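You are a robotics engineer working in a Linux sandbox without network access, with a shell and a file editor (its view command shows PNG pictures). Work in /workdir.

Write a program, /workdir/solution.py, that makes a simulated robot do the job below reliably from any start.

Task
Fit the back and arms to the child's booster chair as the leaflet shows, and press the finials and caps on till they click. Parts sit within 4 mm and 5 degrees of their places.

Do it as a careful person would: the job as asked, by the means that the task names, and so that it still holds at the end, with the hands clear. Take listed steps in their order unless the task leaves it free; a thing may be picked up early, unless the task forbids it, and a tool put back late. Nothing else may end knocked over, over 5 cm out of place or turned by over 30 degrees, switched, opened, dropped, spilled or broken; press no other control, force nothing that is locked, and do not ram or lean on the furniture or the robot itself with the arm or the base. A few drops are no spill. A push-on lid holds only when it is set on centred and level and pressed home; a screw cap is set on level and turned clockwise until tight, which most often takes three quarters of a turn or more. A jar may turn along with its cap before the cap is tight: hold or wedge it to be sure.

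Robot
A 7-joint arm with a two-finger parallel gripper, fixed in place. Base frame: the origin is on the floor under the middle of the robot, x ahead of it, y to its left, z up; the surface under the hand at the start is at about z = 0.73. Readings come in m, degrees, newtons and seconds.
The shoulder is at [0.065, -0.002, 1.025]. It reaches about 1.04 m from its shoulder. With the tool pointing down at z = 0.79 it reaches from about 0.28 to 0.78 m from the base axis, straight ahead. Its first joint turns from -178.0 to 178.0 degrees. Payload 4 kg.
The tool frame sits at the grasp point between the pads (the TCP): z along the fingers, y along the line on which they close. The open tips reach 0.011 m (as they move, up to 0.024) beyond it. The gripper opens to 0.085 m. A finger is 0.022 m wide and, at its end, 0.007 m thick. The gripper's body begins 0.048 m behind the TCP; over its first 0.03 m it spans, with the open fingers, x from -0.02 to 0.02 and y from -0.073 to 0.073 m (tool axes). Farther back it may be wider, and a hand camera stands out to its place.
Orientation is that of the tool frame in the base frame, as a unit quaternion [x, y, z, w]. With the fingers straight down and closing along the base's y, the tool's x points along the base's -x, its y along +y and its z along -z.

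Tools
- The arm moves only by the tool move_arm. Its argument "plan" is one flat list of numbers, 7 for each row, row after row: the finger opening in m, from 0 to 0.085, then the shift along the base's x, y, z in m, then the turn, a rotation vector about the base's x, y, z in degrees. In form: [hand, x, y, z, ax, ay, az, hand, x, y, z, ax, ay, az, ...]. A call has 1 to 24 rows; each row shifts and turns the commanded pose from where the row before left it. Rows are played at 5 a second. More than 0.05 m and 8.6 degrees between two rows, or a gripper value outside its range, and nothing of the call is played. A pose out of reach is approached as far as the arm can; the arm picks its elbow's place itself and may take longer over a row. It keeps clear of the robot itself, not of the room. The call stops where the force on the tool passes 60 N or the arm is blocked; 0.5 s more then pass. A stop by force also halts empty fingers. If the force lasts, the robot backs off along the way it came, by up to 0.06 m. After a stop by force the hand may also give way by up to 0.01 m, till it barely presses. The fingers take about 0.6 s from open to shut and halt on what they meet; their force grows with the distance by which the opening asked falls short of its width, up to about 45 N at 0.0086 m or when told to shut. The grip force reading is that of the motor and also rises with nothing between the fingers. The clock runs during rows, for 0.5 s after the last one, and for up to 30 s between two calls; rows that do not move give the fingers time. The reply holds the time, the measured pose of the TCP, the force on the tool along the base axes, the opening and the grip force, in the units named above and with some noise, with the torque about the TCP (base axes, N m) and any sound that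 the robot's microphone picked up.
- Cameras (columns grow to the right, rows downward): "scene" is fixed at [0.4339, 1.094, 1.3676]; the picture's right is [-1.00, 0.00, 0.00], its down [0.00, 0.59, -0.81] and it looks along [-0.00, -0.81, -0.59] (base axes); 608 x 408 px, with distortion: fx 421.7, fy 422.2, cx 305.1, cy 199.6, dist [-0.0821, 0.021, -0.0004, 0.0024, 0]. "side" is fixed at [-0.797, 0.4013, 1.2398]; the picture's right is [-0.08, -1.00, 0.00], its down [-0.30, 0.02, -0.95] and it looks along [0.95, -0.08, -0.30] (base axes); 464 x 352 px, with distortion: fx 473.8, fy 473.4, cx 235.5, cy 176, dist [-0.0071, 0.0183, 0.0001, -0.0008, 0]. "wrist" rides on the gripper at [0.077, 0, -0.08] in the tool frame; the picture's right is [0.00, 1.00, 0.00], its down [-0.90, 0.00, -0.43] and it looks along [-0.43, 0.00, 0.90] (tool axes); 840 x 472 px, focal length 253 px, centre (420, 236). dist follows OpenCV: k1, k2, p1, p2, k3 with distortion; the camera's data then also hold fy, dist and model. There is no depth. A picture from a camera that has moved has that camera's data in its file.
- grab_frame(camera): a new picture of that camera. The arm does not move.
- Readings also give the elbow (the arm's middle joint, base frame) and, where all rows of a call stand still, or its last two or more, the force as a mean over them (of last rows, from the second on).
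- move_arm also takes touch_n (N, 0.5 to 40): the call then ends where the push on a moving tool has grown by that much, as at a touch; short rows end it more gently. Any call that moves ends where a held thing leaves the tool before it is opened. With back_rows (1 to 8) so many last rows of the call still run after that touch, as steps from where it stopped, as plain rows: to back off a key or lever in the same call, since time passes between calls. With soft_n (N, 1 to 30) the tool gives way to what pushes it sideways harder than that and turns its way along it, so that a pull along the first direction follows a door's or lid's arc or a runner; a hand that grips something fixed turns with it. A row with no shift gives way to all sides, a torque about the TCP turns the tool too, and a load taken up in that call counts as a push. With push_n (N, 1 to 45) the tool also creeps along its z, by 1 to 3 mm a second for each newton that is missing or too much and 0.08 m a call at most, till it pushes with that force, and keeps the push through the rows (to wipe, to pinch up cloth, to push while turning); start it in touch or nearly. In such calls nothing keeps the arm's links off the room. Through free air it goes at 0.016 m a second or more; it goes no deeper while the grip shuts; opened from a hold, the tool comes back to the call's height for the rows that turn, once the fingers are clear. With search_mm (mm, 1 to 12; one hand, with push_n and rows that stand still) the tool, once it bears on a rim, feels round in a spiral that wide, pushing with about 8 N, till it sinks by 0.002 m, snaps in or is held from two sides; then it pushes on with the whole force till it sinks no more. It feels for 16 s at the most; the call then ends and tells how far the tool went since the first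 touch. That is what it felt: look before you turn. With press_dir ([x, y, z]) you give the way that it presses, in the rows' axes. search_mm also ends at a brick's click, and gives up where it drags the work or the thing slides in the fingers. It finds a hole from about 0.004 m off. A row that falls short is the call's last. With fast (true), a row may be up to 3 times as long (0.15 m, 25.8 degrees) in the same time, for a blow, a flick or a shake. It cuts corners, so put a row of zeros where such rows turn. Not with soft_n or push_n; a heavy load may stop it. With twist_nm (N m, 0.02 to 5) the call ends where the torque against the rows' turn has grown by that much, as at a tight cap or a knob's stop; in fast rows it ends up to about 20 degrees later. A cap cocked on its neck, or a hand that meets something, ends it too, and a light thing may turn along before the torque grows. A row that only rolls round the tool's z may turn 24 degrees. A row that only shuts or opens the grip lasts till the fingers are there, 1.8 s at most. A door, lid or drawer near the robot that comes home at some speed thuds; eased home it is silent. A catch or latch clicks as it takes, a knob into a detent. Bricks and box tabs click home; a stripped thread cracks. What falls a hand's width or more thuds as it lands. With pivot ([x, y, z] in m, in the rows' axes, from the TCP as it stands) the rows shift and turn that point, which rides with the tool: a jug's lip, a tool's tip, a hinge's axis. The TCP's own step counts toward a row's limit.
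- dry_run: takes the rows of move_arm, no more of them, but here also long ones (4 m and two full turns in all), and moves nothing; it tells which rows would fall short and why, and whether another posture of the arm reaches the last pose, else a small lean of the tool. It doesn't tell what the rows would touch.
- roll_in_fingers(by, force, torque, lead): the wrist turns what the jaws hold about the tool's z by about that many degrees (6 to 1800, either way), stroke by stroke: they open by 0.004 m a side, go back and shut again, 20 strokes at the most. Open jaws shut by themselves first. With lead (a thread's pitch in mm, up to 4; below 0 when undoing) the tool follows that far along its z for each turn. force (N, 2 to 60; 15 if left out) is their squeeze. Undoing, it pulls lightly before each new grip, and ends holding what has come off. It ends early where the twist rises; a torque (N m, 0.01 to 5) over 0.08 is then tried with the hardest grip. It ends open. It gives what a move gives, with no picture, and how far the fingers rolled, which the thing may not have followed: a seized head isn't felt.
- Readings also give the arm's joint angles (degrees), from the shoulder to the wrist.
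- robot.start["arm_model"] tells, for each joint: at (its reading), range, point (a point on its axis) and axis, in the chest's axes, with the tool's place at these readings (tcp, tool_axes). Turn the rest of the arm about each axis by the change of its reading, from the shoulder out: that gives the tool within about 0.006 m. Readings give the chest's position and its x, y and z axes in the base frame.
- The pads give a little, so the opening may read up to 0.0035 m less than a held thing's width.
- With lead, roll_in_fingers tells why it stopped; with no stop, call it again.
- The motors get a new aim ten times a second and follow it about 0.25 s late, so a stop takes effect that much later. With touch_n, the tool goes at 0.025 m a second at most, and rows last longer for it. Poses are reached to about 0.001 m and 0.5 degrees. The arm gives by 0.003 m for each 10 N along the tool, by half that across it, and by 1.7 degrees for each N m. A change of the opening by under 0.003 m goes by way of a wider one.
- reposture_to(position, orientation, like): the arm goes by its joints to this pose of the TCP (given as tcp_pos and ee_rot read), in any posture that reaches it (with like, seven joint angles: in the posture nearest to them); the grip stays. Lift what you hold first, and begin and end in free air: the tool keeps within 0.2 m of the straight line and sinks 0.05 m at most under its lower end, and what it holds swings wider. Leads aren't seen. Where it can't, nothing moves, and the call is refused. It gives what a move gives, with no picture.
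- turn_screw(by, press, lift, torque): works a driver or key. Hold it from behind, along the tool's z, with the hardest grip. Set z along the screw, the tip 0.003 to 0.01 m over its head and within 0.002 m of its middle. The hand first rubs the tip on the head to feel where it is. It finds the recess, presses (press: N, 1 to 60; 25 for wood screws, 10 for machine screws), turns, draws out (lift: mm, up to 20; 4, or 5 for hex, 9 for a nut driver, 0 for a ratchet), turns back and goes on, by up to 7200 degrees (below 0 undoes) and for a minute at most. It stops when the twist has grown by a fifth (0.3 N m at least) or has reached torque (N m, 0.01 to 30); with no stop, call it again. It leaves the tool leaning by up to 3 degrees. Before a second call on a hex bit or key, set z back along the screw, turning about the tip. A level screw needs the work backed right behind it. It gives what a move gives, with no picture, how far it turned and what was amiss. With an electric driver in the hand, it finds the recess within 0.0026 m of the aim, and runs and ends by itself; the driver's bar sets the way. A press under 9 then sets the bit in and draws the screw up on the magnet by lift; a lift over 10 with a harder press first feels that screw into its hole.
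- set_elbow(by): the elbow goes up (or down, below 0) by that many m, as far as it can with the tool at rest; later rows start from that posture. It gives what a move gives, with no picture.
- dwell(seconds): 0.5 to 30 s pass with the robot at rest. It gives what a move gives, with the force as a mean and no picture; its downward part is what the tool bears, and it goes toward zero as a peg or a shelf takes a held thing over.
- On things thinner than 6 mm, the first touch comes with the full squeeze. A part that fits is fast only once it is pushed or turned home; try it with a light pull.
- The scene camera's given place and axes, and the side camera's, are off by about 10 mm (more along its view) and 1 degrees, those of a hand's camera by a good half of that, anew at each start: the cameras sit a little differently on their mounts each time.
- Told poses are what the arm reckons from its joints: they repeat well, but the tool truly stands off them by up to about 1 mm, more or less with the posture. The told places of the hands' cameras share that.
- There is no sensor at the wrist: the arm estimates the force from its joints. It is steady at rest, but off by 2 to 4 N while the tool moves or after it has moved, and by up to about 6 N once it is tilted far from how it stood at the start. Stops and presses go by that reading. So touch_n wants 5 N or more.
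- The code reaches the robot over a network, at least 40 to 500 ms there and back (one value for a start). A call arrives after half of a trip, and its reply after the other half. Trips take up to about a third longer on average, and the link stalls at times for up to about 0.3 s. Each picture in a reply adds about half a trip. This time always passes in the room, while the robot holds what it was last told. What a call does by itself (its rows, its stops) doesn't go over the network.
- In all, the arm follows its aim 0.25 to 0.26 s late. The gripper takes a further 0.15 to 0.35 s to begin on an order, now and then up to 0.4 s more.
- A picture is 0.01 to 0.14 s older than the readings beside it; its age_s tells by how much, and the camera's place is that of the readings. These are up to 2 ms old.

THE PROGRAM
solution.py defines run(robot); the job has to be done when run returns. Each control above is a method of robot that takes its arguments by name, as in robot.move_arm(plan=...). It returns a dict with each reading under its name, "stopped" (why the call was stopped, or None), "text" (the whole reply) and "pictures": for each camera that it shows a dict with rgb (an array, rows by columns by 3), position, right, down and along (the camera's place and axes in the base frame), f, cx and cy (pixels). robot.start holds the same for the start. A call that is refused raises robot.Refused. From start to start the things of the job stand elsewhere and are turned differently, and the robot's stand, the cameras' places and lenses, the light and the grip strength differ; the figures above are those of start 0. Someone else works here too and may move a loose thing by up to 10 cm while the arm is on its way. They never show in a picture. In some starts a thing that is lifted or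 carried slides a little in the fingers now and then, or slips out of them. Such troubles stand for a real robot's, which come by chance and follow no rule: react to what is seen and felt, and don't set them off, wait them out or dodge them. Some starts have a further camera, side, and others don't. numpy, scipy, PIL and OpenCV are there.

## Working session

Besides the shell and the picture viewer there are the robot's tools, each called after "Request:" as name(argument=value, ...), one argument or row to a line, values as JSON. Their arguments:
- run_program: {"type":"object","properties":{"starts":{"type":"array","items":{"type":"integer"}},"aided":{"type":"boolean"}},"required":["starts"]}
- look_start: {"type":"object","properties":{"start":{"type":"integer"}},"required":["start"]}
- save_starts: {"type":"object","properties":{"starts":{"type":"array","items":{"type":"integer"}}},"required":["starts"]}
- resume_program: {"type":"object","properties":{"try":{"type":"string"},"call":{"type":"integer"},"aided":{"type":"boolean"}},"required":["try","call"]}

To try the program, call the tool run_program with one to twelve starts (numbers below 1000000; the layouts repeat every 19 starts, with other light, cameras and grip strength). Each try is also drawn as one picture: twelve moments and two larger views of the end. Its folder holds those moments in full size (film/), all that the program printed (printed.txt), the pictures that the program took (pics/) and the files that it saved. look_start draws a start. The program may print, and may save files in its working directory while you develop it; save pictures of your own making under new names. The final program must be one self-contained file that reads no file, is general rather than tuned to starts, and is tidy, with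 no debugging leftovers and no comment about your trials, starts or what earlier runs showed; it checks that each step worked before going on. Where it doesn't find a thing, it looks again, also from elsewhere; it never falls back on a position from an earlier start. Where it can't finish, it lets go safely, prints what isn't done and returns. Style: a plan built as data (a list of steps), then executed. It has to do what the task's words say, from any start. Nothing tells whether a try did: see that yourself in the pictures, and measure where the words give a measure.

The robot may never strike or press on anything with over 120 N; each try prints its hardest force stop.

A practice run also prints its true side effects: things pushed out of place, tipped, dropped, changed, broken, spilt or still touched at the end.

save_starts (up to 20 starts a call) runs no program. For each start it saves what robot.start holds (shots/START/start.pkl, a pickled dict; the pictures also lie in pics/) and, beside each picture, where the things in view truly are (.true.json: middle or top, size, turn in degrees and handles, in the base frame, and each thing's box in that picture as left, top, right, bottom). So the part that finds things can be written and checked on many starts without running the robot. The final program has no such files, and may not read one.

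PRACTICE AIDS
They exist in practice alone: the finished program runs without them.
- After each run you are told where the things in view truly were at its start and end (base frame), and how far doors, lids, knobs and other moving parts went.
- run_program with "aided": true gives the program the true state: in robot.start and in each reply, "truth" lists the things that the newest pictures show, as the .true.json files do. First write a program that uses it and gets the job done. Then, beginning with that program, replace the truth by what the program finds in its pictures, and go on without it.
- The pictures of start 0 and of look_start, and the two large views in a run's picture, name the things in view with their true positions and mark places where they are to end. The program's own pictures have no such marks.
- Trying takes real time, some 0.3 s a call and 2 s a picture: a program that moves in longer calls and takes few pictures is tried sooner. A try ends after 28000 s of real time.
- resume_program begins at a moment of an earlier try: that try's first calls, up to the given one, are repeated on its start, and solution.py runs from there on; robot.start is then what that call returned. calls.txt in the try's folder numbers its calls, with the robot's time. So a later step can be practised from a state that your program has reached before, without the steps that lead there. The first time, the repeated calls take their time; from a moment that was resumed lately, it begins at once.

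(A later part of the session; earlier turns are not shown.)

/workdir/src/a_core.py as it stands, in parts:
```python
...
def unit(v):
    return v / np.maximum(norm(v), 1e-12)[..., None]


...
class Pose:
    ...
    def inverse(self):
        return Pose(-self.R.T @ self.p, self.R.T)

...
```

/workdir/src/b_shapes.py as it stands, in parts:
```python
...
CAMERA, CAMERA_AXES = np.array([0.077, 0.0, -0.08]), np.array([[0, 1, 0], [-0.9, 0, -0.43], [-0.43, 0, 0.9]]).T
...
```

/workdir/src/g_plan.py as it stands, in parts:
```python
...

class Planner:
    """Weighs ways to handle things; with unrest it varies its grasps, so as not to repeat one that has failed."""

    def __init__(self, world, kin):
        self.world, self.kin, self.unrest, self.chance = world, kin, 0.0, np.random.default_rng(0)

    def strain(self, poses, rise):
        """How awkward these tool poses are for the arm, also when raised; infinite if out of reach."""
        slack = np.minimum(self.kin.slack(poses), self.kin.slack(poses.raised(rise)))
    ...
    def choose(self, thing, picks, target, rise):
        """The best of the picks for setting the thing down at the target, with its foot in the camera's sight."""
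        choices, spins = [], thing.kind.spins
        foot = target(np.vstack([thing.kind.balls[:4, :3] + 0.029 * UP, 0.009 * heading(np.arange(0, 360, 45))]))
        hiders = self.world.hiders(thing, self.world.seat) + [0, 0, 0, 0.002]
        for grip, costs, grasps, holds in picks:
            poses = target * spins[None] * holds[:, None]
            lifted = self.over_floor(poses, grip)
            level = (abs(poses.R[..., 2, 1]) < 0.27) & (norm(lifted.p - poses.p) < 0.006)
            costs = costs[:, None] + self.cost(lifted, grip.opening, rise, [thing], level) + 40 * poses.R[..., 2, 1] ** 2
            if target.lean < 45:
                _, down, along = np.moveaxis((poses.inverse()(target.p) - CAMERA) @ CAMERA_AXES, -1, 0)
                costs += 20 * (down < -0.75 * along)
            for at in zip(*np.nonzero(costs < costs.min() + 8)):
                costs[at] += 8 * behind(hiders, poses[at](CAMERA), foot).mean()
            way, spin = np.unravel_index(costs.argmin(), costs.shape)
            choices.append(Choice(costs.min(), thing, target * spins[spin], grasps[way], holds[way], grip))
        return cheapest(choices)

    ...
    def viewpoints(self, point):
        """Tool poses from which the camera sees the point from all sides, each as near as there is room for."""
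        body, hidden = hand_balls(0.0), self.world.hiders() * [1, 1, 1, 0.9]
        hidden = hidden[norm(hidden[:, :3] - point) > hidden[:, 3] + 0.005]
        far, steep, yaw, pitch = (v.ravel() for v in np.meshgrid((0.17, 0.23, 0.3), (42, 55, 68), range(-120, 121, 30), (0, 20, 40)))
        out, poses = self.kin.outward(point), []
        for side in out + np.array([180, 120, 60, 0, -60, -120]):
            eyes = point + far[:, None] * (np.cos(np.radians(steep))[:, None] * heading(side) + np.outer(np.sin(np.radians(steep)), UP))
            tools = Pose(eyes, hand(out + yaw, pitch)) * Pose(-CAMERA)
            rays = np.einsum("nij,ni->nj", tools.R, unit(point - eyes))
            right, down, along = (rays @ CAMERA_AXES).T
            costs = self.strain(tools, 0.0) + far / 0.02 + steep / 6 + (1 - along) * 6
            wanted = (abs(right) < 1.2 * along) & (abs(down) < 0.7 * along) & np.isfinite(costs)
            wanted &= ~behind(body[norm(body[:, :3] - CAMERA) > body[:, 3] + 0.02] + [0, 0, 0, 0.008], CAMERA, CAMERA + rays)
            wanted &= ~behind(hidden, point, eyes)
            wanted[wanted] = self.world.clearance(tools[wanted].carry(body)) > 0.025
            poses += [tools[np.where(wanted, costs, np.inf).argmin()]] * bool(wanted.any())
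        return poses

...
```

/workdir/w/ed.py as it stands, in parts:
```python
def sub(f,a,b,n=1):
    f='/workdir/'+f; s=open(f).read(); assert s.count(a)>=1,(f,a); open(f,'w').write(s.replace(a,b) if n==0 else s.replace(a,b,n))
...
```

```bash
cd /workdir && cat src/e_arm.py && cat w/ed.py w/build.sh w/plan_t.py w/tail.py w/stat.py
```

```text
# --------------------------------------------------------------------------- the arm

class Kinematics:
    """The arm as shoulder, elbow and wrist, with the elbow straight up."""

    def __init__(self, start):
        model = start["arm_model"]
        points = np.array(model["point"]) + start["chest position"]
        self.shoulder = at_height(points[0], points[1][2])
        self.upper = norm(points[3] - points[1])
        self.fore = norm(points[5] - points[3])
        self.tool = norm(np.array(model["tcp"]) + start["chest position"] - points[5])

    def outward(self, p):
        return bearing(p - self.shoulder)

    def polar(self, pose):
        """A tool pose as bearing and radius from the shoulder, height, yaw from that bearing, pitch and roll."""
        yaw, roll, pitch = Rotation.from_matrix(pose.R @ DOWN).as_euler("ZXY", degrees=True)
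        out = self.outward(pose.p)
        return np.array([out, apart(pose.p, self.shoulder), pose.p[2], wrap(yaw - out), -pitch, -roll])

    def pose(self, polar):
        out, radius, z, yaw, pitch, roll = np.array(polar, float).T
        place = at_height(self.shoulder, 0) + radius[..., None] * heading(out)
        return Pose(place, hand(out + yaw, pitch, roll)).raised(z)

    def wrist(self, pose):
        return pose.p - self.tool * pose.R[..., 2] - self.shoulder

    def joints(self, pose):
        z, w, a, b = pose.R[..., 2], self.wrist(pose), self.upper, self.fore
        bend = np.arccos(np.clip((dot(w, w) - a * a - b * b) / (2 * a * b), -1, 1))
        lift = np.arctan2(norm(w[..., :2]), w[..., 2]) - np.arctan2(b * np.sin(bend), a + b * np.cos(bend))
        out, left, slope = heading(bearing(w)), heading(bearing(w) + 90), (lift + bend)[..., None]
        along, under = np.sin(slope) * out + np.cos(slope) * UP, np.cos(slope) * out - np.sin(slope) * UP
        swivel = np.arctan2(-dot(z, left), dot(z, under))
        hinge = np.cos(swivel)[..., None] * left + np.sin(swivel)[..., None] * under
        spin = np.arctan2(dot(pose.R[..., 0], hinge), -dot(pose.R[..., 1], hinge))
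        tilt = np.arccos(np.clip(dot(z, along), -1, 1))
        return np.array([bearing(w), *np.degrees([lift, 0 * lift, bend, swivel, tilt, spin])])

    def slack(self, pose):
        """How far the pose is from the nearest limit: 1 or more is easy, under 0 is not to be tried."""
        q, spare = self.joints(pose), self.upper + self.fore - 0.008 - norm(self.wrist(pose))
        return np.min([spare / 0.03, (138 - q[3]) / 10, (q[5] - 12) / 12, (112 - q[5]) / 8,
                       (100 - abs(q[4])) / 30, (174 - abs(q[6])) / 15], axis=0)


class Arm:
    """Straight moves of the tool, with the commanded pose (aim) kept in step with the robot's."""

    def __init__(self, robot):
        self.robot, self.kin, self.reply = robot, Kinematics(robot.start), robot.start
        self.aim, self.opening, self.clicks, self.held_by = self.pose, min(self.gap, 0.085), 0, None

    @property
    def pose(self):
        return Pose(self.reply["tcp_pos"], Rotation.from_quat(self.reply["ee_rot"]).as_matrix())

    @property
    def force(self):
        return np.array(self.reply.get("mean force", self.reply["force"]), float)

    @property
    def gap(self):
        return self.reply["finger_gap"]

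    def play(self, rows, **options):
        """Plays rows of (shift, turn); gives why it stopped early, or None."""
        for i in range(0, len(rows), 24):
            plan = [float(v) for row in rows[i:i + 24] for v in (self.opening, *row)]
            self.reply = self.robot.move_arm(plan=plan, **options)
            self.clicks += any(line.startswith("heard") and ("snap" in line or "click" in line) for line in self.reply["text"].splitlines())
            stop = self.reply["stopped"] or next((key for key in self.reply if key.startswith("out of reach")), None)
            if stop:
                self.aim = self.pose
            if self.held_by and self.gap < 0.003:
                self.held_by = None
                raise Slipped("the part slipped out of the fingers")
            if stop:
                return stop
        return None

    def rows_through(self, poses, step, swing):
        rows = []
        for pose in poses:
            shift, rotation = pose.p - self.aim.p, turn_between(self.aim.R, pose.R)
            count = int(max(1, np.ceil(norm(shift) / step), np.ceil(norm(rotation) / swing)))
            rows += [np.r_[shift, rotation] / count] * count
            self.aim = pose
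        return rows

    def move(self, *poses, step=0.049):
        stop = self.play(self.rows_through(poses, step, 8.5))
        if stop:
            raise Trouble(f"a move ended early ({stop})")

    def rise(self, height):
        """Goes straight up, as far as the arm reaches."""
        self.play(self.rows_through([self.aim.raised(height)], 0.02, 8.5))

    def feel(self, *poses, newtons=8.0, step=0.004):
        """Moves slowly through the poses; True if it touched something on the way."""
        return self.play(self.rows_through(poses, step, 2.0), touch_n=newtons) is not None

    def grip(self, opening):
        self.opening, self.held_by = float(opening), None
        self.play([np.zeros(6)])

    def picture(self, camera="wrist"):
        return self.robot.grab_frame(camera=camera)["pictures"][camera]

    def raise_elbow(self):
        """Brings the elbow back up if it has wandered to one side."""
        left = heading(bearing(self.kin.wrist(self.pose)) + 90)
        if abs((self.reply["elbow"] - self.kin.shoulder) @ left) > 0.08:
            self.reply = self.robot.set_elbow(by=0.15)
            self.aim = self.pose

    def face(self, outward):
        """Draws the hand in, swings it to that side and only there unwinds the joints."""
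        now = self.kin.polar(self.aim)
        self.move(self.kin.pose([now[0], 0.33, 1.07, *now[3:]]))
        self.raise_elbow()
        self.move(*self.kin.pose([[now[0] + a, 0.33, 1.07, *now[3:]] for a in np.linspace(0, wrap(outward - now[0]), 6)]))
        pose = self.kin.pose([outward, 0.33, 1.07, 0, 0, 0])
        self.reply = self.robot.reposture_to(position=pose.p.tolist(), like=self.kin.joints(pose).tolist(),
                                             orientation=Rotation.from_matrix(pose.R).as_quat().tolist())
        self.aim = self.pose if self.reply["stopped"] else pose


def sub(f,a,b,n=1):
    f='/workdir/'+f; s=open(f).read(); assert s.count(a)>=1,(f,a); open(f,'w').write(s.replace(a,b) if n==0 else s.replace(a,b,n))
def cut(f,a,b,new):
    f='/workdir/'+f; s=open(f).read(); i=s.index(a); j=s.index(b,i) if b else len(s); open(f,'w').write(s[:i]+new+s[j:])
A,B,C,D,E,F,G,H=['src/'+n+'.py' for n in 'a_core b_shapes c_parts d_view e_arm f_world g_plan h_job'.split()]
#!/bin/bash
# usage: build.sh 'python for run(robot) body'
cd /workdir; cat src/*.py w/tail.py > solution.py
if [ -f "$1" ]; then cat "$1" >> solution.py; else printf 'def run(robot):\n    %s\n' "${1:-dev_run(robot)}" >> solution.py; fi
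python3 -c "import runpy; runpy.run_path('solution.py')" && wc -l src/*.py | tail -1
from lib import *
class Sim(Fitter):
    def __init__(s,W,K):
        s.world,s.kin,s.planner=W,K,Planner(W,K); s.log=[]; s.costs=[]; s.arm=FakeArm()
    def take(s,c):
        if c.cost>9 or c.thing.kind is RAIL: s.log.append(f'{c.thing.kind.name[:6]} {c.cost:.0f} {np.round(s.kin.polar(c.thing.pose*c.grasp)[[3,4,5]]).astype(int)}')
    def set_down(s,c):
        c.thing.put(c.target,c.host)
        if c.host is not s.world.seat: s.log.append('park '+c.thing.kind.name[:3])
    def verify(s,t): t.fitted=True
    def pull(s,c):
        s.log.append(f'pull {c.thing.kind.name} {norm(c.target.p-c.thing.pose.p)*1000:.0f}'); c.thing.put(c.target)
if __name__=='__main__':
  for n in [int(a) for a in sys.argv[1:]] or range(19):
    W,K=world_of(n); S=Sim(W,K); t=time.time()
    try:
        S.draw_seat_near(); S.lay_out()
        for k,p in CHAIR:
            if W.spare(k): S.fit(k,p)
    except Trouble as e: S.log.append('!!'+str(e))
    print(n,f'{time.time()-t:.0f}s','; '.join(S.log),flush=True)


# ======================= DEV TAIL (not part of the final program) =======================
import pickle, time as _time, traceback, os
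np.set_printoptions(suppress=True, linewidth=200)
KINDS = {k.name: k for k in list(globals().values()) if isinstance(k, Kind)}
class Dev:
    calls = 0; pics = []; states = []; f = None; job = None; t = 0.0
def dlog(*a):
    print(f"[{Dev.calls:3d} {Dev.t:5.1f}]", *a, file=Dev.f, flush=True)
def mm(v): return np.round(np.asarray(v) * 1000, 1)
def dpose(a, b):
    """b relative to a, in a's axes: mm and degrees"""
    return np.r_[mm(a.local(b.p)), np.round(turn_between(a.R, b.R) @ a.R, 1)]
def snapshot(job):
    w = job.world; T = w.things
    host = lambda t: None if t.host is None else 'arm' if t.host is job.arm else T.index(t.host)
    d = dict(kin=job.kin.__dict__, mount=w.mount, aim=(job.arm.aim.p, job.arm.aim.R), opening=job.arm.opening, call=Dev.calls,
             tool=(job.arm.pose.p, job.arm.pose.R), gap=job.arm.gap, grip=job.arm.held_by and job.held.kind.grips.index(job.arm.held_by), clicks=job.arm.clicks,
             origin=job.origin and (job.origin.target.p, job.origin.target.R, job.origin.host and T.index(job.origin.host)), hold=job.hold and (job.hold.p, job.hold.R),
             things=[(t.kind.name, t.place.p, t.place.R, host(t), {k: v for k, v in t.__dict__.items() if isinstance(v, (bool, int, float, str))}) for t in T])
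    return d
def restore(job, d, ground):
    w = job.world; w.mount = d['mount']; w.things[:] = [Thing(KINDS[n], Pose(p, R)) for n, p, R, h, x in d['things']]
    for t, (n, p, R, h, x) in zip(w.things, d['things']):
        t.host = None if h is None else job.arm if h == 'arm' else w.things[h]; t.__dict__.update(x)
    w.seat = next(iter(w.all(SEAT)), None); w.rack = next(iter(w.all(RACK)), None)
    job.arm.held_by = job.held and job.held.kind.grips[d.get("grip") or 0]; job.hold = Pose(*d['hold']) if d.get('hold') else job.held and job.held.place
    job.width = d['gap']; w.tidy = False; job.arm.clicks = d.get('clicks', 0)
    if d.get('origin'): p, R, h = d['origin']; job.origin = Choice(0, job.held, Pose(p, R), host=None if h is None else w.things[h])
    if ground:
        G = w.ground = Ground.__new__(Ground); G.wall, G.edge, G.clutter, c = ground[:4]; G.beyond = ground[-1] if len(ground) > 4 else G.wall; G.shoulder = job.kin.shoulder; G.chart = Chart([], c + 0.7, 0.7, 0.004)
    job.arm.aim = Pose(*d['aim']); job.arm.opening = d['opening']
def dump():
    G = Dev.job.world.ground
    pickle.dump(dict(pics=Dev.pics, states=Dev.states, ground=G and (G.wall, G.edge, G.clutter, G.chart.corner, G.beyond)), open('dev.pkl', 'wb'))
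class Spy:
    def __init__(s, robot): s.r = robot; s.start = robot.start; s.Refused = robot.Refused
    def __getattr__(s, name):
        def call(**k):
            Dev.calls += 1
            r = getattr(s.r, name)(**k); Dev.t = r.get('time', Dev.t)
            if name == 'grab_frame':
                Dev.pics.append(dict(cam={a: b for a, b in r['pictures'][k['camera']].items() if a != 'rgb'}, camera=k['camera'], state=snapshot(Dev.job),
                                     png=cv2.imencode('.png', np.asarray(r['pictures'][k['camera']]['rgb']))[1], truth=r.get('truth'),
                                     tool=(r.get('tcp_pos'), r.get('ee_rot'), r.get('finger_gap'))))
                dlog('PIC', len(Dev.pics) - 1, k['camera'])
            else:
                ex = [l.replace('the force on the tool changed by as much as was asked', 'TOUCH')[:140] for l in r['text'].splitlines() if not l.startswith(('time', 'tcp', 'ee_', 'force', 'wrist_t', 'finger', 'joint', 'elbow', 'chest', 'mean'))]
                o = {a: b for a, b in k.items() if a not in ('plan', 'position', 'orientation', 'like')}
                P = Pose(r['tcp_pos'], Rotation.from_quat(r['ee_rot']).as_matrix())
                dlog(' ', name[:4], len(k.get('plan', [])) // 7, o or '', np.round(Dev.job.kin.polar(P), 4)[1:3], np.round(Dev.job.kin.polar(P)[[0, 3, 4, 5]]).astype(int), 'F', r['force'], 'T', r['wrist_torque'], 'gap', mm(r['finger_gap']), 'elb', int(1000 * (np.array(r['elbow']) - Dev.job.kin.shoulder) @ heading(bearing(Dev.job.kin.wrist(P)) + 90)), *ex)
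            return r
        return call
_Fit = Fit.__init__
def _fit(self, kind, guess, views, *a, **k):
    _Fit(self, kind, guess, views, *a, **k)
    if Dev.f and len(views) == 1 and Dev.job.world.ground and not Dev.quiet and not k.get('frame'):
        dlog('    fit', getattr(kind, 'name', 'chair'), 'held' if k.get('frame') else '', f"sup {self.support:.2f} n {self.count}", dpose(guess, self.pose), f"lean {self.pose.lean:.1f}")
Fit.__init__ = _fit; Dev.quiet = False
NAMES = {'back post': 'back post', 'arm post': 'arm post', 'spindle': 'spindle', 'armrest': 'chair armrest', 'crest rail': 'rail', 'finial': 'finial', 'cap': 'cap'}
def describe(t, short=0):
    c = t.pose((t.kind.balls[:, :3].min(0) + t.kind.balls[:, :3].max(0)) / 2); T = [u for p in Dev.pics[-1:] for u in p['truth'] or [] if NAMES[t.kind.name] in u['name']]
    u = min(T, key=lambda u: norm(u['centre'] - c), default=None); true = f"e{norm(u['centre'] - c) * 1000:.0f} t{u['tilt']}" if u else ''
    return true if short else f"{t.kind.name} {np.round(c, 3)} lean {t.pose.lean:.0f} {t.host and t.host.kind.name} TRUE {true}"
def _hush(cls, name):
    f = getattr(cls, name)
    def g(*a, **k):
        was, Dev.quiet = Dev.quiet, True
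        try: r = f(*a, **k)
        finally: Dev.quiet = was
        if not was: dlog('   ', name, r if not isinstance(r, Thing) else describe(r))
        if name == 'find_fallen': dlog('       ', a[1].name, *[f"{f.support:.2f}/{f.count} l{f.pose.lean:.0f} {describe(Thing(t.kind, f.pose, t.host), 1)} |" for t, f in sorted(a[0].debug, key=lambda x: -(x[1].support - 0.55) * x[1].count)[:4]])
        return r
    setattr(cls, name, g)
for _n in ('find_loose', 'find_rack', 'find_seat', 'find_fallen'): _hush(World, _n)
_ch = Fitter.check_held
def _check_held(self, *a, **k):
    t = self.held; before = t.pose; fit = _ch(self, *a, **k); pads = self.arm.pose.nudged([0, 0, 0.014, 0, 0, 0]); g = before.local(pads.p)
    dlog('    held', t.kind.name, f"sup {fit.support:.2f} ends {fit.ends:.2f} n {fit.count} pads", mm((t.pose(g) - pads.p) @ pads.R), 'origin', mm((t.pose.p - before.p) @ pads.R), np.round(turn_between(before.R, t.pose.R) @ pads.R, 1), f"lean {t.pose.lean:.1f} z {t.pose.p[2]:.4f}")
    T = Dev.pics[-1]['truth']
    if T and (S := [u for u in T if 'seat' in u['name']]):
        c = t.pose((t.kind.balls[:, :3].min(0) + t.kind.balls[:, :3].max(0)) / 2); off = self.world.seat.pose.p - 0.017 * UP - S[0]['centre']
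        u = min(T, key=lambda u: norm(u['centre'] + off - c)); dlog('       true-held', mm((u['centre'] + off - c) @ pads.R), 'tilt', u['tilt'])
    return fit
Fitter.check_held = _check_held
def _trace(name):
    f = getattr(Fitter, name)
    def g(self, *a, **k):
        show = lambda x: x.name if isinstance(x, Kind) else x.kind.name if isinstance(x, Thing) else f"cost {x.cost:.1f} {x.thing.kind.name} {x.grip and x.thing.kind.grips.index(x.grip)} {x.host and x.host.kind.name}" if isinstance(x, Choice) else '' if isinstance(x, (Pose, View, list)) else x
        Dev.states.append(dict(name=name, step=Dev.step, **snapshot(self)))
        dlog('==', name, f"(state {len(Dev.states) - 1})", *map(show, a))
        try: return f(self, *a, **k)
        except Trouble as e: dlog('!! ', name, e); raise
    setattr(Fitter, name, g)
for _n in ('survey', 'fit', 'take', 'lower', 'press', 'let_go', 'verify', 'pull', 'rearrange', 'search', 'recover', 'finish', 'look_closely', 'push_home', 'give_up', 'draw_seat_near', 'lay_out', 'set_down'):
    if hasattr(Fitter, _n): _trace(_n)
_play = Arm.play
def _play_dropping(self, rows, **o):
    if Dev.drop is None or not self.held_by: return _play(self, rows, **o)
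    if Dev.drop == 99:
        if len(rows) < 5 or o: return _play(self, rows, **o)
        Dev.drop = len(rows) - int(Dev.rng.integers(1, 4))
    if Dev.drop >= len(rows):
        Dev.drop -= len(rows); return _play(self, rows, **o)
    k, Dev.drop = Dev.drop, None; rows = list(rows[:k + 3])
    if len(rows) > 24: _play(self, rows[:10], **o); rows, k = rows[10:], k - 10
    dlog('   FORCED DROP')
    self.reply = self.robot.move_arm(plan=[float(v) for i, r in enumerate(rows) for v in (self.opening if i < k else self.gap + 0.008, *r)] + [self.gap + 0.008] + [0.0] * 6)
    self.aim = self.pose; self.held_by = None
    raise Slipped('forced drop')
Arm.play = _play_dropping; Dev.drop = None
def begin(robot, resume=None):
    Dev.f = open('dev.txt', 'w'); Dev.step = 0
    if resume:
        D = pickle.load(open(f'/workdir/runs/{resume[0]}/dev.pkl', 'rb')); d = D['states'][resume[1]]
        Kinematics.__init__ = lambda s, st: s.__dict__.update(d['kin']); Dev.calls = d['call']; Dev.step = d['step']
    Dev.job = job = Fitter(Spy(robot))
    if resume: restore(job, d, D['ground'])
    return job
def dev_run(robot, resume=None, last=99, drops=0.0, kinds=None):
    job = begin(robot, resume); rng = np.random.default_rng(int(next(iter(robot.start['pictures'].values()))['rgb'].sum()) % 100000 if robot.start.get('pictures') else 0)
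    global TRIES; TRIES = 4
    try:
        if resume and len(resume) > 2: job.recover()
        for Dev.step in range(Dev.step, min(len(PLAN), last + 1)):
            step = PLAN[Dev.step]; Dev.drop = None
            if step.arguments and rng.random() < drops and (kinds is None or step.arguments[0] in kinds): Dev.rng = rng; Dev.drop = 99 if rng.random() < 0.6 else int(rng.integers(1, 14))
            if not attempt(job, step._replace(action=getattr(Fitter, step.action.__name__))):
                job.give_up(); print('GAVE UP at step', Dev.step, Dev.t); break
        else: print('finished', Dev.t)
    except Exception as e:
        dlog(traceback.format_exc()); print('CRASH at step', Dev.step, Dev.t, repr(e))
    finally: dump()
import sys,glob,re
for d in sorted(glob.glob(f'/workdir/runs/{sys.argv[1]}_*')):
    L=open(d+'/dev.txt').read().splitlines()
    c=lambda s: sum(s in l for l in L)
    print(d.split('/')[-1], 'take',c('== take'),'lower',c('== lower'),'rearr',c('== rearrange'),'pull',c('== pull'),'search',c('== search'),'close',c('== look_closely'),'push',c('== push_home'),'drop',c('FORCED'),'pics',c(' PIC '),'|',L[-1][:11])
    for i,l in enumerate(L):
        if '!! ' in l and '!! ' not in L[i-1]: print('    ',l[:130])
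```

```bash
cd /workdir && cat src/f_world.py
```

```text
# --------------------------------------------------------------------------- what is where

SLIDE = np.array([0.006, 0.006, 0, 0, 0, 3.0])
SETTLED = np.array([0.004, 0.004, 0.0007, 0.15, 0.15, 2.0])
LEANING = np.array([0.0003, 0.0003, 0.0005, 1.0, 1.0, 0])
SEATED = np.array([0.002, 0.002, 0.001, 1.5, 1.5, 1.5])
FALLEN = np.array([0.004, 0.004, 0.003, 3.0, 3.0, 3.0])
ROLLED = np.array([0.004, 0.004, 0.0007, 0, 0, 15.0])


class Thing:
    """A part; one that sits in or on a host moves with it. An unsure one is to be looked at closely."""

    def __init__(self, kind, pose, host=None):
        self.kind, self.fitted, self.unsure = kind, False, False
        self.put(pose, host)

    def put(self, pose, host=None):
        self.host, self.place = host, host.pose.inverse() * pose if host else pose

    @property
    def pose(self):
        return self.host.pose * self.place if self.host else self.place

    @property
    def balls(self):
        return self.pose.carry(self.kind.balls)

    @property
    def middle(self):
        return self.pose(self.kind.middle)

    @property
    def stands(self):
        """Whether it is a turned part on end, which a spin leaves alike."""
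        return self.kind.round and abs(self.pose.R[2, 2]) > 0.7

    def bounds(self, margin=0.0):
        balls = self.balls
        return (balls[:, :3] - balls[:, 3:]).min(0) - margin, (balls[:, :3] + balls[:, 3:]).max(0) + margin

    def distance(self, points):
        return self.kind.distance(self.pose.local(points))


class Assembly:
    """A host with the parts that stand on it, as one shape in its axes; of the loose pegs in the rack, only the feet."""

    def __init__(self, host, parts):
        self.members, self.found = [(host.kind, Pose())] + [(part.kind, part.place) for part in parts], {}
        self.height = 0.04 if host.kind is RACK else np.inf

    def edges(self, eye):
        key = next((seen for seen in self.found if norm(eye - seen) < 0.02), tuple(eye))
        if key not in self.found:
            found = []
            for kind, place in self.members:
                points, normals, tints = kind.edges(place.local(eye))
                others = [at.carry(other.balls) for other, at in self.members[1:] if at is not place] + [np.zeros((0, 4))]
                points = place(points)
                keep = ~behind(np.vstack(others), eye, points) & ((not kind.grips) | (points[:, 2] > 0.002)) & (points[:, 2] < self.height)
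                found.append((points[keep], normals[keep] @ place.R.T, tints[keep]))
            self.found[key] = [np.vstack(column) for column in zip(*found)]
        return self.found[key]


class Ground:
    """The table: its edges, the low clutter on it, and what stands in the way beyond the work."""

    def __init__(self, views, things, shoulder):
        seat = things[0].pose.p
        self.chart = chart = Chart(views, seat, 0.7, 0.004)
        stack, middle = chart.stack(chart.points(TABLE)), chart.layer(TABLE + 0.01)
        known = np.min([t.distance(chart.points(TABLE + 0.005)) for t in things], axis=0)
        plain = (stack.mean(-1) > -0.9) & (stack @ RED < 0.3)
        pale, offset = np.where(plain, stack @ PALE, np.inf).min(0), chart.xy - seat[:2]
        seen = np.isfinite(pale)
        pale = np.clip(pale - np.median(pale[seen & (norm(offset) < 0.25)]), 0, 0.3) * (known > 0.02)

        def border(angle, cells):
            """The sharpest end of the wood across this direction, as (sharpness, angle, distance)."""
            bins = np.clip(offset[cells] @ heading(angle)[:2] / chart.cell + 0.5, 0, 170).astype(int)
            profile = np.bincount(bins, pale[cells], 171) / (np.bincount(bins, minlength=171) + 5)
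            step = np.correlate(profile, np.array([-1, -1, -1, -3, -3, -3, 3, 3, 3, 1, 1, 1]) / 12)[20:]
            return step.max(), angle, (step.argmax() + 25.5) * chart.cell

        near = seen & (norm(offset) < 0.5)
        _, facing, depth = max(border(bearing(shoulder - seat) + a, near) for a in np.arange(-50, 50, 1.0))
        inland, walled = depth - offset @ heading(facing)[:2], np.full(pale.shape, 1.0)
        strip = seen & (inland > 0.01) & (inland < 0.4)
        for side in (-90, 90):
            _, angle, length = border(facing + side, strip)
            within = length - offset @ heading(angle)[:2]
            if (pale[strip & (within < -0.01)] > 0.1).mean() > 0.85:
                walled = np.minimum(walled, within)
        on_table, shade = (inland > 0.01) & (walled > 0.01) & (known > 0.012), middle.mean(-1)
        dark = shade - cv2.medianBlur(np.uint8(np.clip(100 * shade + 128, 0, 255)), 75) / 100 + 1.28 < -0.3
        clutter = self.patches(on_table & dark & (abs(middle @ RED - 0.17) < 0.12) & (pale < 0.29), 2, 0.012) & (known > 0.022)
        foreign = self.patches(on_table & seen & (pale > 0.17) & (shade > -0.5) & (inland > 0.1) & ~clutter, 6, 0.008)
        out = chart.xy - shoulder[:2]
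        radius, sector, begins = norm(out), (bearing(out) + 180).astype(int), np.full(361, np.inf)
        np.minimum.at(begins, sector[foreign], radius[foreign])
        self.clutter, self.wall, self.beyond = self.signed(clutter), np.float32(walled), self.signed(radius >= begins[sector])
        self.edge, self.shoulder = np.float32(np.min([inland, walled, self.beyond], axis=0)), shoulder

    def patches(self, cells, spur, area):
        """The large patches that these cells form, with gaps filled in and specks and spurs left out."""
        cells, filled = cells.astype(np.uint8), np.zeros(cells.shape, np.uint8)
        for operation, radius in ((cv2.MORPH_OPEN, 1), (cv2.MORPH_CLOSE, 7), (cv2.MORPH_OPEN, spur)):
            cells = cv2.morphologyEx(cells, operation, disc(radius))
        for contour in cv2.findContours(cells, cv2.RETR_EXTERNAL, cv2.CHAIN_APPROX_SIMPLE)[0]:
            if cv2.contourArea(contour) * self.chart.cell ** 2 > area:
                cv2.fillPoly(filled, [contour], 1)
        return filled > 0

    def signed(self, cells):
        """Distance to these cells, below zero within them."""
        outside, inside = (cv2.distanceTransform(m.astype(np.uint8), cv2.DIST_L2, 5) for m in (~cells, cells))
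        return (np.minimum(outside, 250) - inside - np.sign(outside - inside) / 2) * np.float32(self.chart.cell)

    def distance(self, points):
        """How far these places are from all that; what stands beyond the work, as the leaflet does, leans back."""
        wall, clutter = (self.chart.read(grid, points) for grid in (self.wall, self.clutter))
        height, outward = points[..., 2] - TABLE, unit(points[..., :2] - self.shoulder[:2])
        beyond = self.chart.read(self.beyond, points[..., :2] - 0.45 * (height[..., None] - 0.02) * outward)
        return np.min([wall, beyond, height, np.hypot(np.maximum(clutter, 0), np.maximum(height - 0.02, 0))], axis=0)

    def inland(self, points):
        """How far these places are from the table's edge and from clutter."""
        return np.minimum(self.chart.read(self.edge, points), self.chart.read(self.clutter, points))


class World:
    """What is known of the table and the things on it; while it is tidy, all parts lie as they were laid out."""

    def __init__(self):
        self.forget()

    def forget(self):
        self.things, self.mirages, self.mount, self.tidy = [], [], np.zeros(6), True
        self.seat = self.rack = self.ground = self.lost_at = None

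    def all(self, kind):
        return [t for t in self.things if t.kind is kind]

    def guests(self, host):
        return [t for t in self.things if t.host is host]

    def spare(self, kind=None):
        """The parts that are still to be fitted."""
        return [t for t in self.things if t.kind.grips and not t.fitted and kind in (None, t.kind)]

    def standing_at(self, pose):
        return next((t for t in self.things if t.kind.grips and norm(t.pose.p - pose.p) < 0.008), None)

    @contextmanager
    def imagining(self, more=(), less=()):
        real = self.things
        self.things = [t for t in (*real, *more) if t not in less]
        try:
            yield
        finally:
            self.things = real

    def gaps(self, balls, gaps, ignoring):
        points = balls[..., :3]
        for thing in self.things:
            if thing not in ignoring:
                low, high = thing.bounds(0.09)
                near = ((points > low) & (points < high)).all(-1)
                gaps[near] = np.minimum(gaps[near], thing.distance(points[near]))
        return np.minimum((gaps - balls[..., 3]).min(-1), 0.04)

    def clearance(self, balls, ignoring=()):
        """The least gap between the balls (last axis but one) and anything else."""
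        return self.gaps(balls, self.ground.distance(balls[..., :3]), ignoring)

    def room(self, balls, ignoring=()):
        """The same for balls that lie on the table, with its edge counted in."""
        return self.gaps(balls, self.ground.inland(balls[..., :3]), ignoring)

    def floor(self, points):
        """The height of the table, the rack or the seat under these places."""
        heights = np.full(points.shape[:-1], TABLE)
        for thing, slab in ((self.rack, RACK.solids[0]), (self.seat, PLANK), (self.seat, CUSHION)):
            over = (abs(thing.pose.local(points) - slab.middle)[..., :2] < slab.half[:2] + 0.002).all(-1)
            heights[over] = thing.pose.p[2] + slab.middle[2] + slab.half[2] + 0.001
        return heights

    def hiders(self, *ignoring):
        return np.vstack([t.balls for t in self.things if t not in ignoring] + [np.zeros((0, 4))])

    def fit(self, thing, views, doubt=None, reach=0.006, shade=None):
        """Unless told otherwise, a loose thing may have slid, and one that stands in a hole may lean."""
        kind, pose = thing.kind, thing.pose
        doubt = (LEANING if thing.host else SLIDE) if doubt is None else doubt
        shade = 0.5 * (kind in PEGS and thing.host is not self.rack) if shade is None else shade
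        sunk = kind in PEGS and thing.host is not None
        return Fit(kind, pose, views, doubt * np.r_[np.ones(5), not thing.stands], reach, self.hiders(thing, thing.host),
                   pose.p[2] + 0.002 if sunk else 0.0, frame=pose if thing.host else Pose(thing.middle), shade=shade)

    def follow(self, thing, views, reach=0.006):
        """The same for a part that may have moved; a bar whose ends don't show is sought along its length."""
        fit = self.fit(thing, views, reach=reach)
        if thing.kind.round or thing.host or fit.ends > 0.3:
            return fit
        with self.imagining(less=[thing]):
            other = self.fit(self.slid(thing, views, fit.pose), views, reach=reach)
        return other if other.ends > 0.4 and other.ends + other.support > fit.ends + fit.support + 0.4 else fit

    def fit_host(self, host, views, doubt=SLIDE, reach=0.005, ignoring=()):
        """The pose of the seat or the rack, by the parts on it as well."""
        parts = [t for t in self.guests(host) if t not in ignoring]
        return Fit(Assembly(host, parts), host.pose, views, doubt, reach, self.hiders(host, *parts))

    def find_seat(self, chart):
        fits = []
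        for _, cushion in chart.search(*SEAT.rests[0][:2], SEAT_TOP, most=2):
            for quarter in range(4):
                guess = cushion.nudged([0, 0, 0, 0, 0, 90 * quarter]).nudged([0, 0.018, 0, 0, 0, 0])
                fits.append(Fit(SEAT, guess, chart.views, 2 * SLIDE, 0.012, mount=None if self.mount.any() else self.mount))
                for view in chart.views:
                    view.pose = view.told.nudged(self.mount)
        best = max(fits, key=lambda fit: fit.support, default=None)
        if best is None or best.support < 0.5:
            return False
        if self.seat is None:
            self.seat = Thing(SEAT, best.pose)
            self.things.append(self.seat)
        self.seat.put(best.pose)
        return True

    def calibrate(self, views):
        """Puts the wrist camera's place right, so that all views agree on the seat."""
        for reach in (0.015, 0.005):
            fit = Fit(SEAT, self.seat.pose, views, 2 * SLIDE, reach, mount=self.mount)
            self.mount = fit.mount
            self.seat.put(fit.pose)
        return fit.support > 0.6

    def find_rack(self, chart):
        """Finds the rack by its holes and the pegs that still stand in them."""
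        if self.rack is None:
            self.rack = Thing(RACK, Pose())
            self.things += [self.rack] + [Thing(kind, place, self.rack) for kind, place in RACK_HOLES]
        before, fits = self.rack.pose, []
        signs = rack_signs([self.standing_at(before * place) for _, place in RACK_HOLES])
        for _, guess in [(0, before)] + chart.search(signs, 360, RACK_TOP, self.seat.distance(chart.points(RACK_TOP)) > 0.03, 3):
            self.rack.put(guess)
            fits.append(self.fit_host(self.rack, chart.views, reach=0.008))
        best = max(fits, key=lambda fit: (fit.support - 0.35) * fit.count)
        self.rack.put(best.pose if best.support > 0.35 else before)
        return best.support > 0.35

    def settle(self, thing, views):
        """Slides a loose thing, or leans one that stands in a hole, to where the views show it best; gives the score."""
        kind, pose, steps = thing.kind, thing.pose, np.linspace(-1, 1, 15)
        x, y, yaw = (v.ravel() for v in np.meshgrid(steps, steps, (0,) if thing.host or kind in KNOBS or thing.stands else (-3, -1.5, 0, 1.5, 3)))
        if thing.host:
            moves, pivot = Pose(np.zeros((len(x), 3)), hand(0, 4.5 * x, 4.5 * y) @ DOWN), Pose(pose.p - 0.01 * UP)
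        else:
            moves, pivot = Pose.flat(np.column_stack([x, y, 0 * x]) * 0.014, yaw), Pose(thing.middle)
        poses, hidden = pivot * moves * (pivot.inverse() * pose), self.hiders(thing, thing.host)
        clear = np.vstack([view.rate(kind, pose, poses, hidden, 0.0) for view in views])
        scores = clear.sum(0) / (len(clear) + 20)
        thing.put(poses[scores.argmax()], thing.host)
        return scores.max()

    def vacant(self, points, gap):
        return (np.min([t.distance(points) for t in self.things], axis=0) > gap) & (self.ground.chart.read(self.ground.edge, points) > -0.02)

    def free_holes(self, kind, exact=False):
        """The places in the rack and on the seat that would take a part of this kind, as (host, pose)."""
        takers = [kind] if exact or kind not in PEGS else PEGS if kind is SPINDLE else [BACK_POST, ARM_POST]
        places = [(host, host.pose * place) for host, holes in ((self.rack, RACK_HOLES), (self.seat, CHAIR))
                  for other, place in holes if other in takers]
        return [(host, pose) for host, pose in places if not self.standing_at(pose)]

    def find_loose(self, kind, chart):
        """One more part of this kind that lies on the table as it should; None if there is none."""
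        places, rest = chart.points(TABLE + 0.012), kind.rests[0]
        allowed = self.vacant(places, 0.008) & (self.ground.inland(places) > -0.012)
        things = [Thing(kind, pose) for _, guess in chart.search(rest.signs, rest.period, TABLE, allowed, 16 if kind in KNOBS else 8)
                  for pose in rest.ways(guess)]
        things.sort(key=lambda thing: -self.settle(thing, chart.views))
        best = max((self.fit(thing, chart.views, reach=0.003) for thing in things[:3]), key=lambda fit: fit.support, default=None)
        return Thing(kind, best.pose) if best and best.support > 0.68 else None

    def knob_landings(self, kind, rest, chart):
        """Where the chart may show a knob that rests so, on the table, the rack or the seat."""
        found = []
        for z in (TABLE, RACK_TOP, SEAT_TOP, CUSHION_TOP):
            places = chart.points(z + 0.01)
            allowed = self.vacant(places, 0.003) & (abs(self.floor(places) - z) < 0.005) & (self.ground.inland(places) > -0.012)
            found += [Thing(kind, pose * rest.pose) for _, pose in chart.search(rest.signs, 0, z, allowed, 10)]
        found.sort(key=lambda thing: -self.settle(thing, chart.views))
        return [Thing(kind, way) for thing in found[:3] for way in rest.ways(thing.pose * rest.pose.inverse())]

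    def landings(self, kind, rest, chart):
        """Where the chart may show a long part that rests so, at any height and slope."""
        found, best = [], []
        for z in np.linspace(TABLE, CUSHION_TOP, 6):
            places = chart.points(z + 0.01)
            found += [chart.climb(rest.signs, pose) for _, pose in chart.search(rest.signs, rest.period, z, self.vacant(places, 0.0), 4)]
        for _, pose in sorted(found, key=lambda f: -f[0]):
            if self.vacant((pose * rest.pose)(kind.balls[:, :3]), 0.0).mean() > 0.7 and all(norm(pose.p - b.p) > 0.015 for b in best):
                best.append(pose)
        things = [Thing(kind, way) for pose in best[:5] for way in rest.ways(pose)]
        things.sort(key=lambda thing: -self.settle(thing, chart.views))
        return things[:4] + [self.slid(thing, chart.views) for thing in things[:4]]

    def leanings(self, kind, chart):
        """Where the chart's views may show a peg at any slope, as it leans on the chair or the rack."""
        known, random = self.hiders(self.seat, self.rack) + [0, 0, 0, 0.001], np.random.default_rng(0)
        images = [view.ridges(known, self.ground) for view in chart.views]
        half, places = np.ptp(kind.balls[:, 2]) / 2, chart.points(TABLE)

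        def shown(points):
            return sum(view.sample(image, view.pixels(points)) for view, image in zip(chart.views, images))

        def rated(lines):
            points = lines[:, :1] + np.linspace(-half, half, 25)[:, None] * unit(lines[:, 1:])
            return np.where(points[..., 2] > self.floor(points), shown(points), -1).mean(1)

        near = (self.ground.inland(places) > 0) & (np.minimum(self.seat.distance(places), self.rack.distance(places)) < 0.12)
        points = (places[near][:, None] + np.outer(np.arange(0.005, 0.2, 0.005), UP)).reshape(-1, 3)
        points = points[np.argsort(-shown(points))[:9000]]
        points = points[self.vacant(points, 0.002) & (points[:, 2] > self.floor(points))][:2000]
        if not len(points):
            return []
        a, b = random.choice(points, (2, 50000))
        lines = np.stack([(a + b) / 2, half * unit(b - a)], 1)[abs(norm(a - b) / half - 1.3) < 0.7][:6000]
        scores, things = rated(lines), []
        while len(things) < 8 and scores.max(initial=0) > 0:
            best = lines[scores.argmax()]
            for spread in (0.006, 0.004, 0.003, 0.002, 0.001):
                tries = best + spread * (random.normal(size=(200, 2, 3)) + random.normal(size=(200, 1, 1)) * [3 * unit(best[1]), 0 * UP])
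                best = tries[np.argsort(-rated(tries))[:8]].mean(0)
            scores[(norm(np.cross(lines[:, 0] - best[0], unit(best[1]))) < 0.03) | (scores == scores.max())] = 0
            for R in (turn_onto(UP, side * unit(best[1])) for side in (1, -1)):
                things.append(self.slid(Thing(kind, Pose(best[0] - R @ kind.middle, R)), chart.views))
        return things

    def standings(self, kind, views, near):
        """Where the views may show a peg that stands on its end near this place."""
        def stood(p):
            return Pose(at_height(p, self.floor(p[None])[0] - 0.001 - kind.solids[0].z[0]))

        steps = np.linspace(-0.056, 0.056, 5)
        things = [Thing(kind, stood(near + [x, y, 0])) for x in steps for y in steps]
        things.sort(key=lambda thing: -self.settle(thing, views))
        return [Thing(kind, stood(thing.pose.p)) for thing in things if self.vacant(thing.middle, 0.008)][:2]

    def slid(self, thing, views, pose=None):
        """A long thing like this one, at the place along its length where its ends show best."""
        pose = pose or self.fit(thing, views, FALLEN, 0.004, 0.5).pose
        way, hidden = pose.R[:, 2 if thing.kind.round else 0], self.hiders()
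        poses = [pose.shifted(way * length) for length in np.arange(-0.1, 0.1, 0.005)]
        clear = [np.concatenate([view.match(thing.kind, pose, 0.002, hidden, 0.0, 0.0)[3] for view in views]) for pose in poses]
        return Thing(thing.kind, poses[np.argmax([(found - 0.45).sum() for found in clear])])

    def mirage(self, kind, pose):
        """Whether a close look has already shown that there is no such part at this pose."""
        return any(other.kind is kind and norm(other.middle - pose(kind.middle)) < 0.025 for other in self.mirages)

    def find_fallen(self, kind, views, middle, half, least):
        """One more part of this kind near the middle, however it has come to rest; None if none has the least support."""
        chart = Chart(views, middle, half, 0.004, self.hiders() * [1, 1, 1, 0.9])
        things = [Thing(kind, pose, host) for host, pose in self.free_holes(kind) if apart(pose.p, middle) < half]
        for thing in things:
            self.settle(thing, chart.views)
        if kind in PEGS:
            things += self.leanings(kind, chart)
        if kind in PEGS and self.lost_at is not None and apart(self.lost_at, middle) < half:
            things += self.standings(kind, views, self.lost_at)
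        for rest in kind.rests:
            things += (self.knob_landings if kind in KNOBS else self.landings)(kind, rest, chart)
        fits = [self.fit(thing, chart.views, None if thing.host else ROLLED if kind in KNOBS else FALLEN, 0.004, 0.5) for thing in things]
        self.debug = list(zip(things, fits))
        found = [(fit, thing) for fit, thing in zip(fits, things) if fit.support > least and not self.mirage(kind, fit.pose)]
        if not found:
            return None
        fit, thing = max(found, key=lambda f: max((f[0].support - 0.55) * f[0].count, f[0].support - 0.55))
        thing.put(fit.pose, thing.host)
        thing.unsure = True
        return thing

    def missing(self):
        kinds = [kind for kind, _ in CHAIR]
        return [kind for kind in (RAIL, ARMREST, FINIAL, CAP, *PEGS) for _ in range(kinds.count(kind) - len(self.all(kind)))]

    def take_stock(self, views):
        """Checks all that may have moved against these views, and looks for the parts that are missing."""
        chart = Chart(views, self.seat.pose.p, 0.52, 0.004)
        fit = self.fit(self.seat, views, 2 * SLIDE, 0.008)
        if fit.support > 0.6:
            self.seat.put(fit.pose)
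        elif not self.find_seat(chart):
            raise Trouble("the seat was not found")
        self.find_rack(chart)
        for thing in self.spare():
            if thing.host in (None, self.rack, self.seat):
                self.settle(thing, views)
                fit = self.follow(thing, views, 0.003)
                thing.put(fit.pose, thing.host)
                if fit.support < (0.35 if thing.host else 0.6) and fit.count > 30:
                    self.things.remove(thing)
        for kind in self.missing():
            thing = self.find_loose(kind, chart) if self.tidy and kind not in PEGS else None
            self.things += filter(None, [thing or self.find_fallen(kind, views, self.seat.pose.p, 0.52, 0.45)])
```

```bash
cd /workdir/w && python3 - <<'E'
from ed import *
sub(G,'''class Planner:''','''def sight_lines(tools, point):
    """The directions from the hand's camera to the point at these tool poses, in the tool's axes."""
    return unit(np.einsum("...ij,...i->...j", tools.R, point - tools.p) - CAMERA)


class Planner:''')
sub(G,'''np.moveaxis((poses.inverse()(target.p) - CAMERA) @ CAMERA_AXES, -1, 0)''','''np.moveaxis(sight_lines(poses, target.p) @ CAMERA_AXES, -1, 0)''')
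sub(G,'''rays = np.einsum("nij,ni->nj", tools.R, unit(point - eyes))''','''rays = sight_lines(tools, point)''')
E
./build.sh && (python3 plan_t.py 0 1 2 3 4 5 6 7 8 9 > /tmp/p1.txt & python3 plan_t.py 10 11 12 13 14 15 16 17 18 > /tmp/p2.txt; wait; cat /tmp/p1.txt /tmp/p2.txt)
```

```text
  1991 total
0 11s park cap; pull seat 30; pull seat 65; park fin; pull seat 65; crest  12 [26 10 22]
1 7s armres 27 [40  0  0]; park arm; armres 26 [86 20  0]; crest  2 [25 10  0]
2 3s crest  3 [31 10  0]
3 7s park fin; park fin; pull seat 50; crest  3 [40 10  0]
4 10s park fin; park cap; park cap; pull seat 65; crest  2 [19 10  0]
5 12s park fin; park fin; park cap; pull seat 165; crest  2 [ 5 10  0]
6 10s park fin; park cap; pull seat 115; pull seat 15; crest  11 [23 10 22]
7 9s park fin; park cap; pull seat 105; crest  7 [16 10 14]
8 3s crest  2 [10 10  0]
9 4s crest  8 [24 10 14]
10 6s park fin; park arm; crest  10 [ 26 -10  14]
11 7s crest  4 [-76  20   0]; finial 9 [-63 -10   0]; park fin
12 7s park cap; pull seat 65; pull armrest 75; crest  2 [18 10  0]
13 9s park fin; park cap; pull seat 120; crest  10 [-146    0  -14]
14 4s pull armrest 30; armres 15 [76 10  0]; crest  7 [29  0 14]
15 7s park fin; pull seat 125; crest  6 [25 10 14]
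16 7s park fin; pull seat 25; pull armrest 60; park arm; crest  3 [33 10  0]
17 8s park fin; park cap; pull seat 100; armres 10 [-38  10   0]; crest  6 [26  0 14]
18 6s pull seat 30; armres 9 [63 30  0]; park arm; crest  7 [16 10 14]
```

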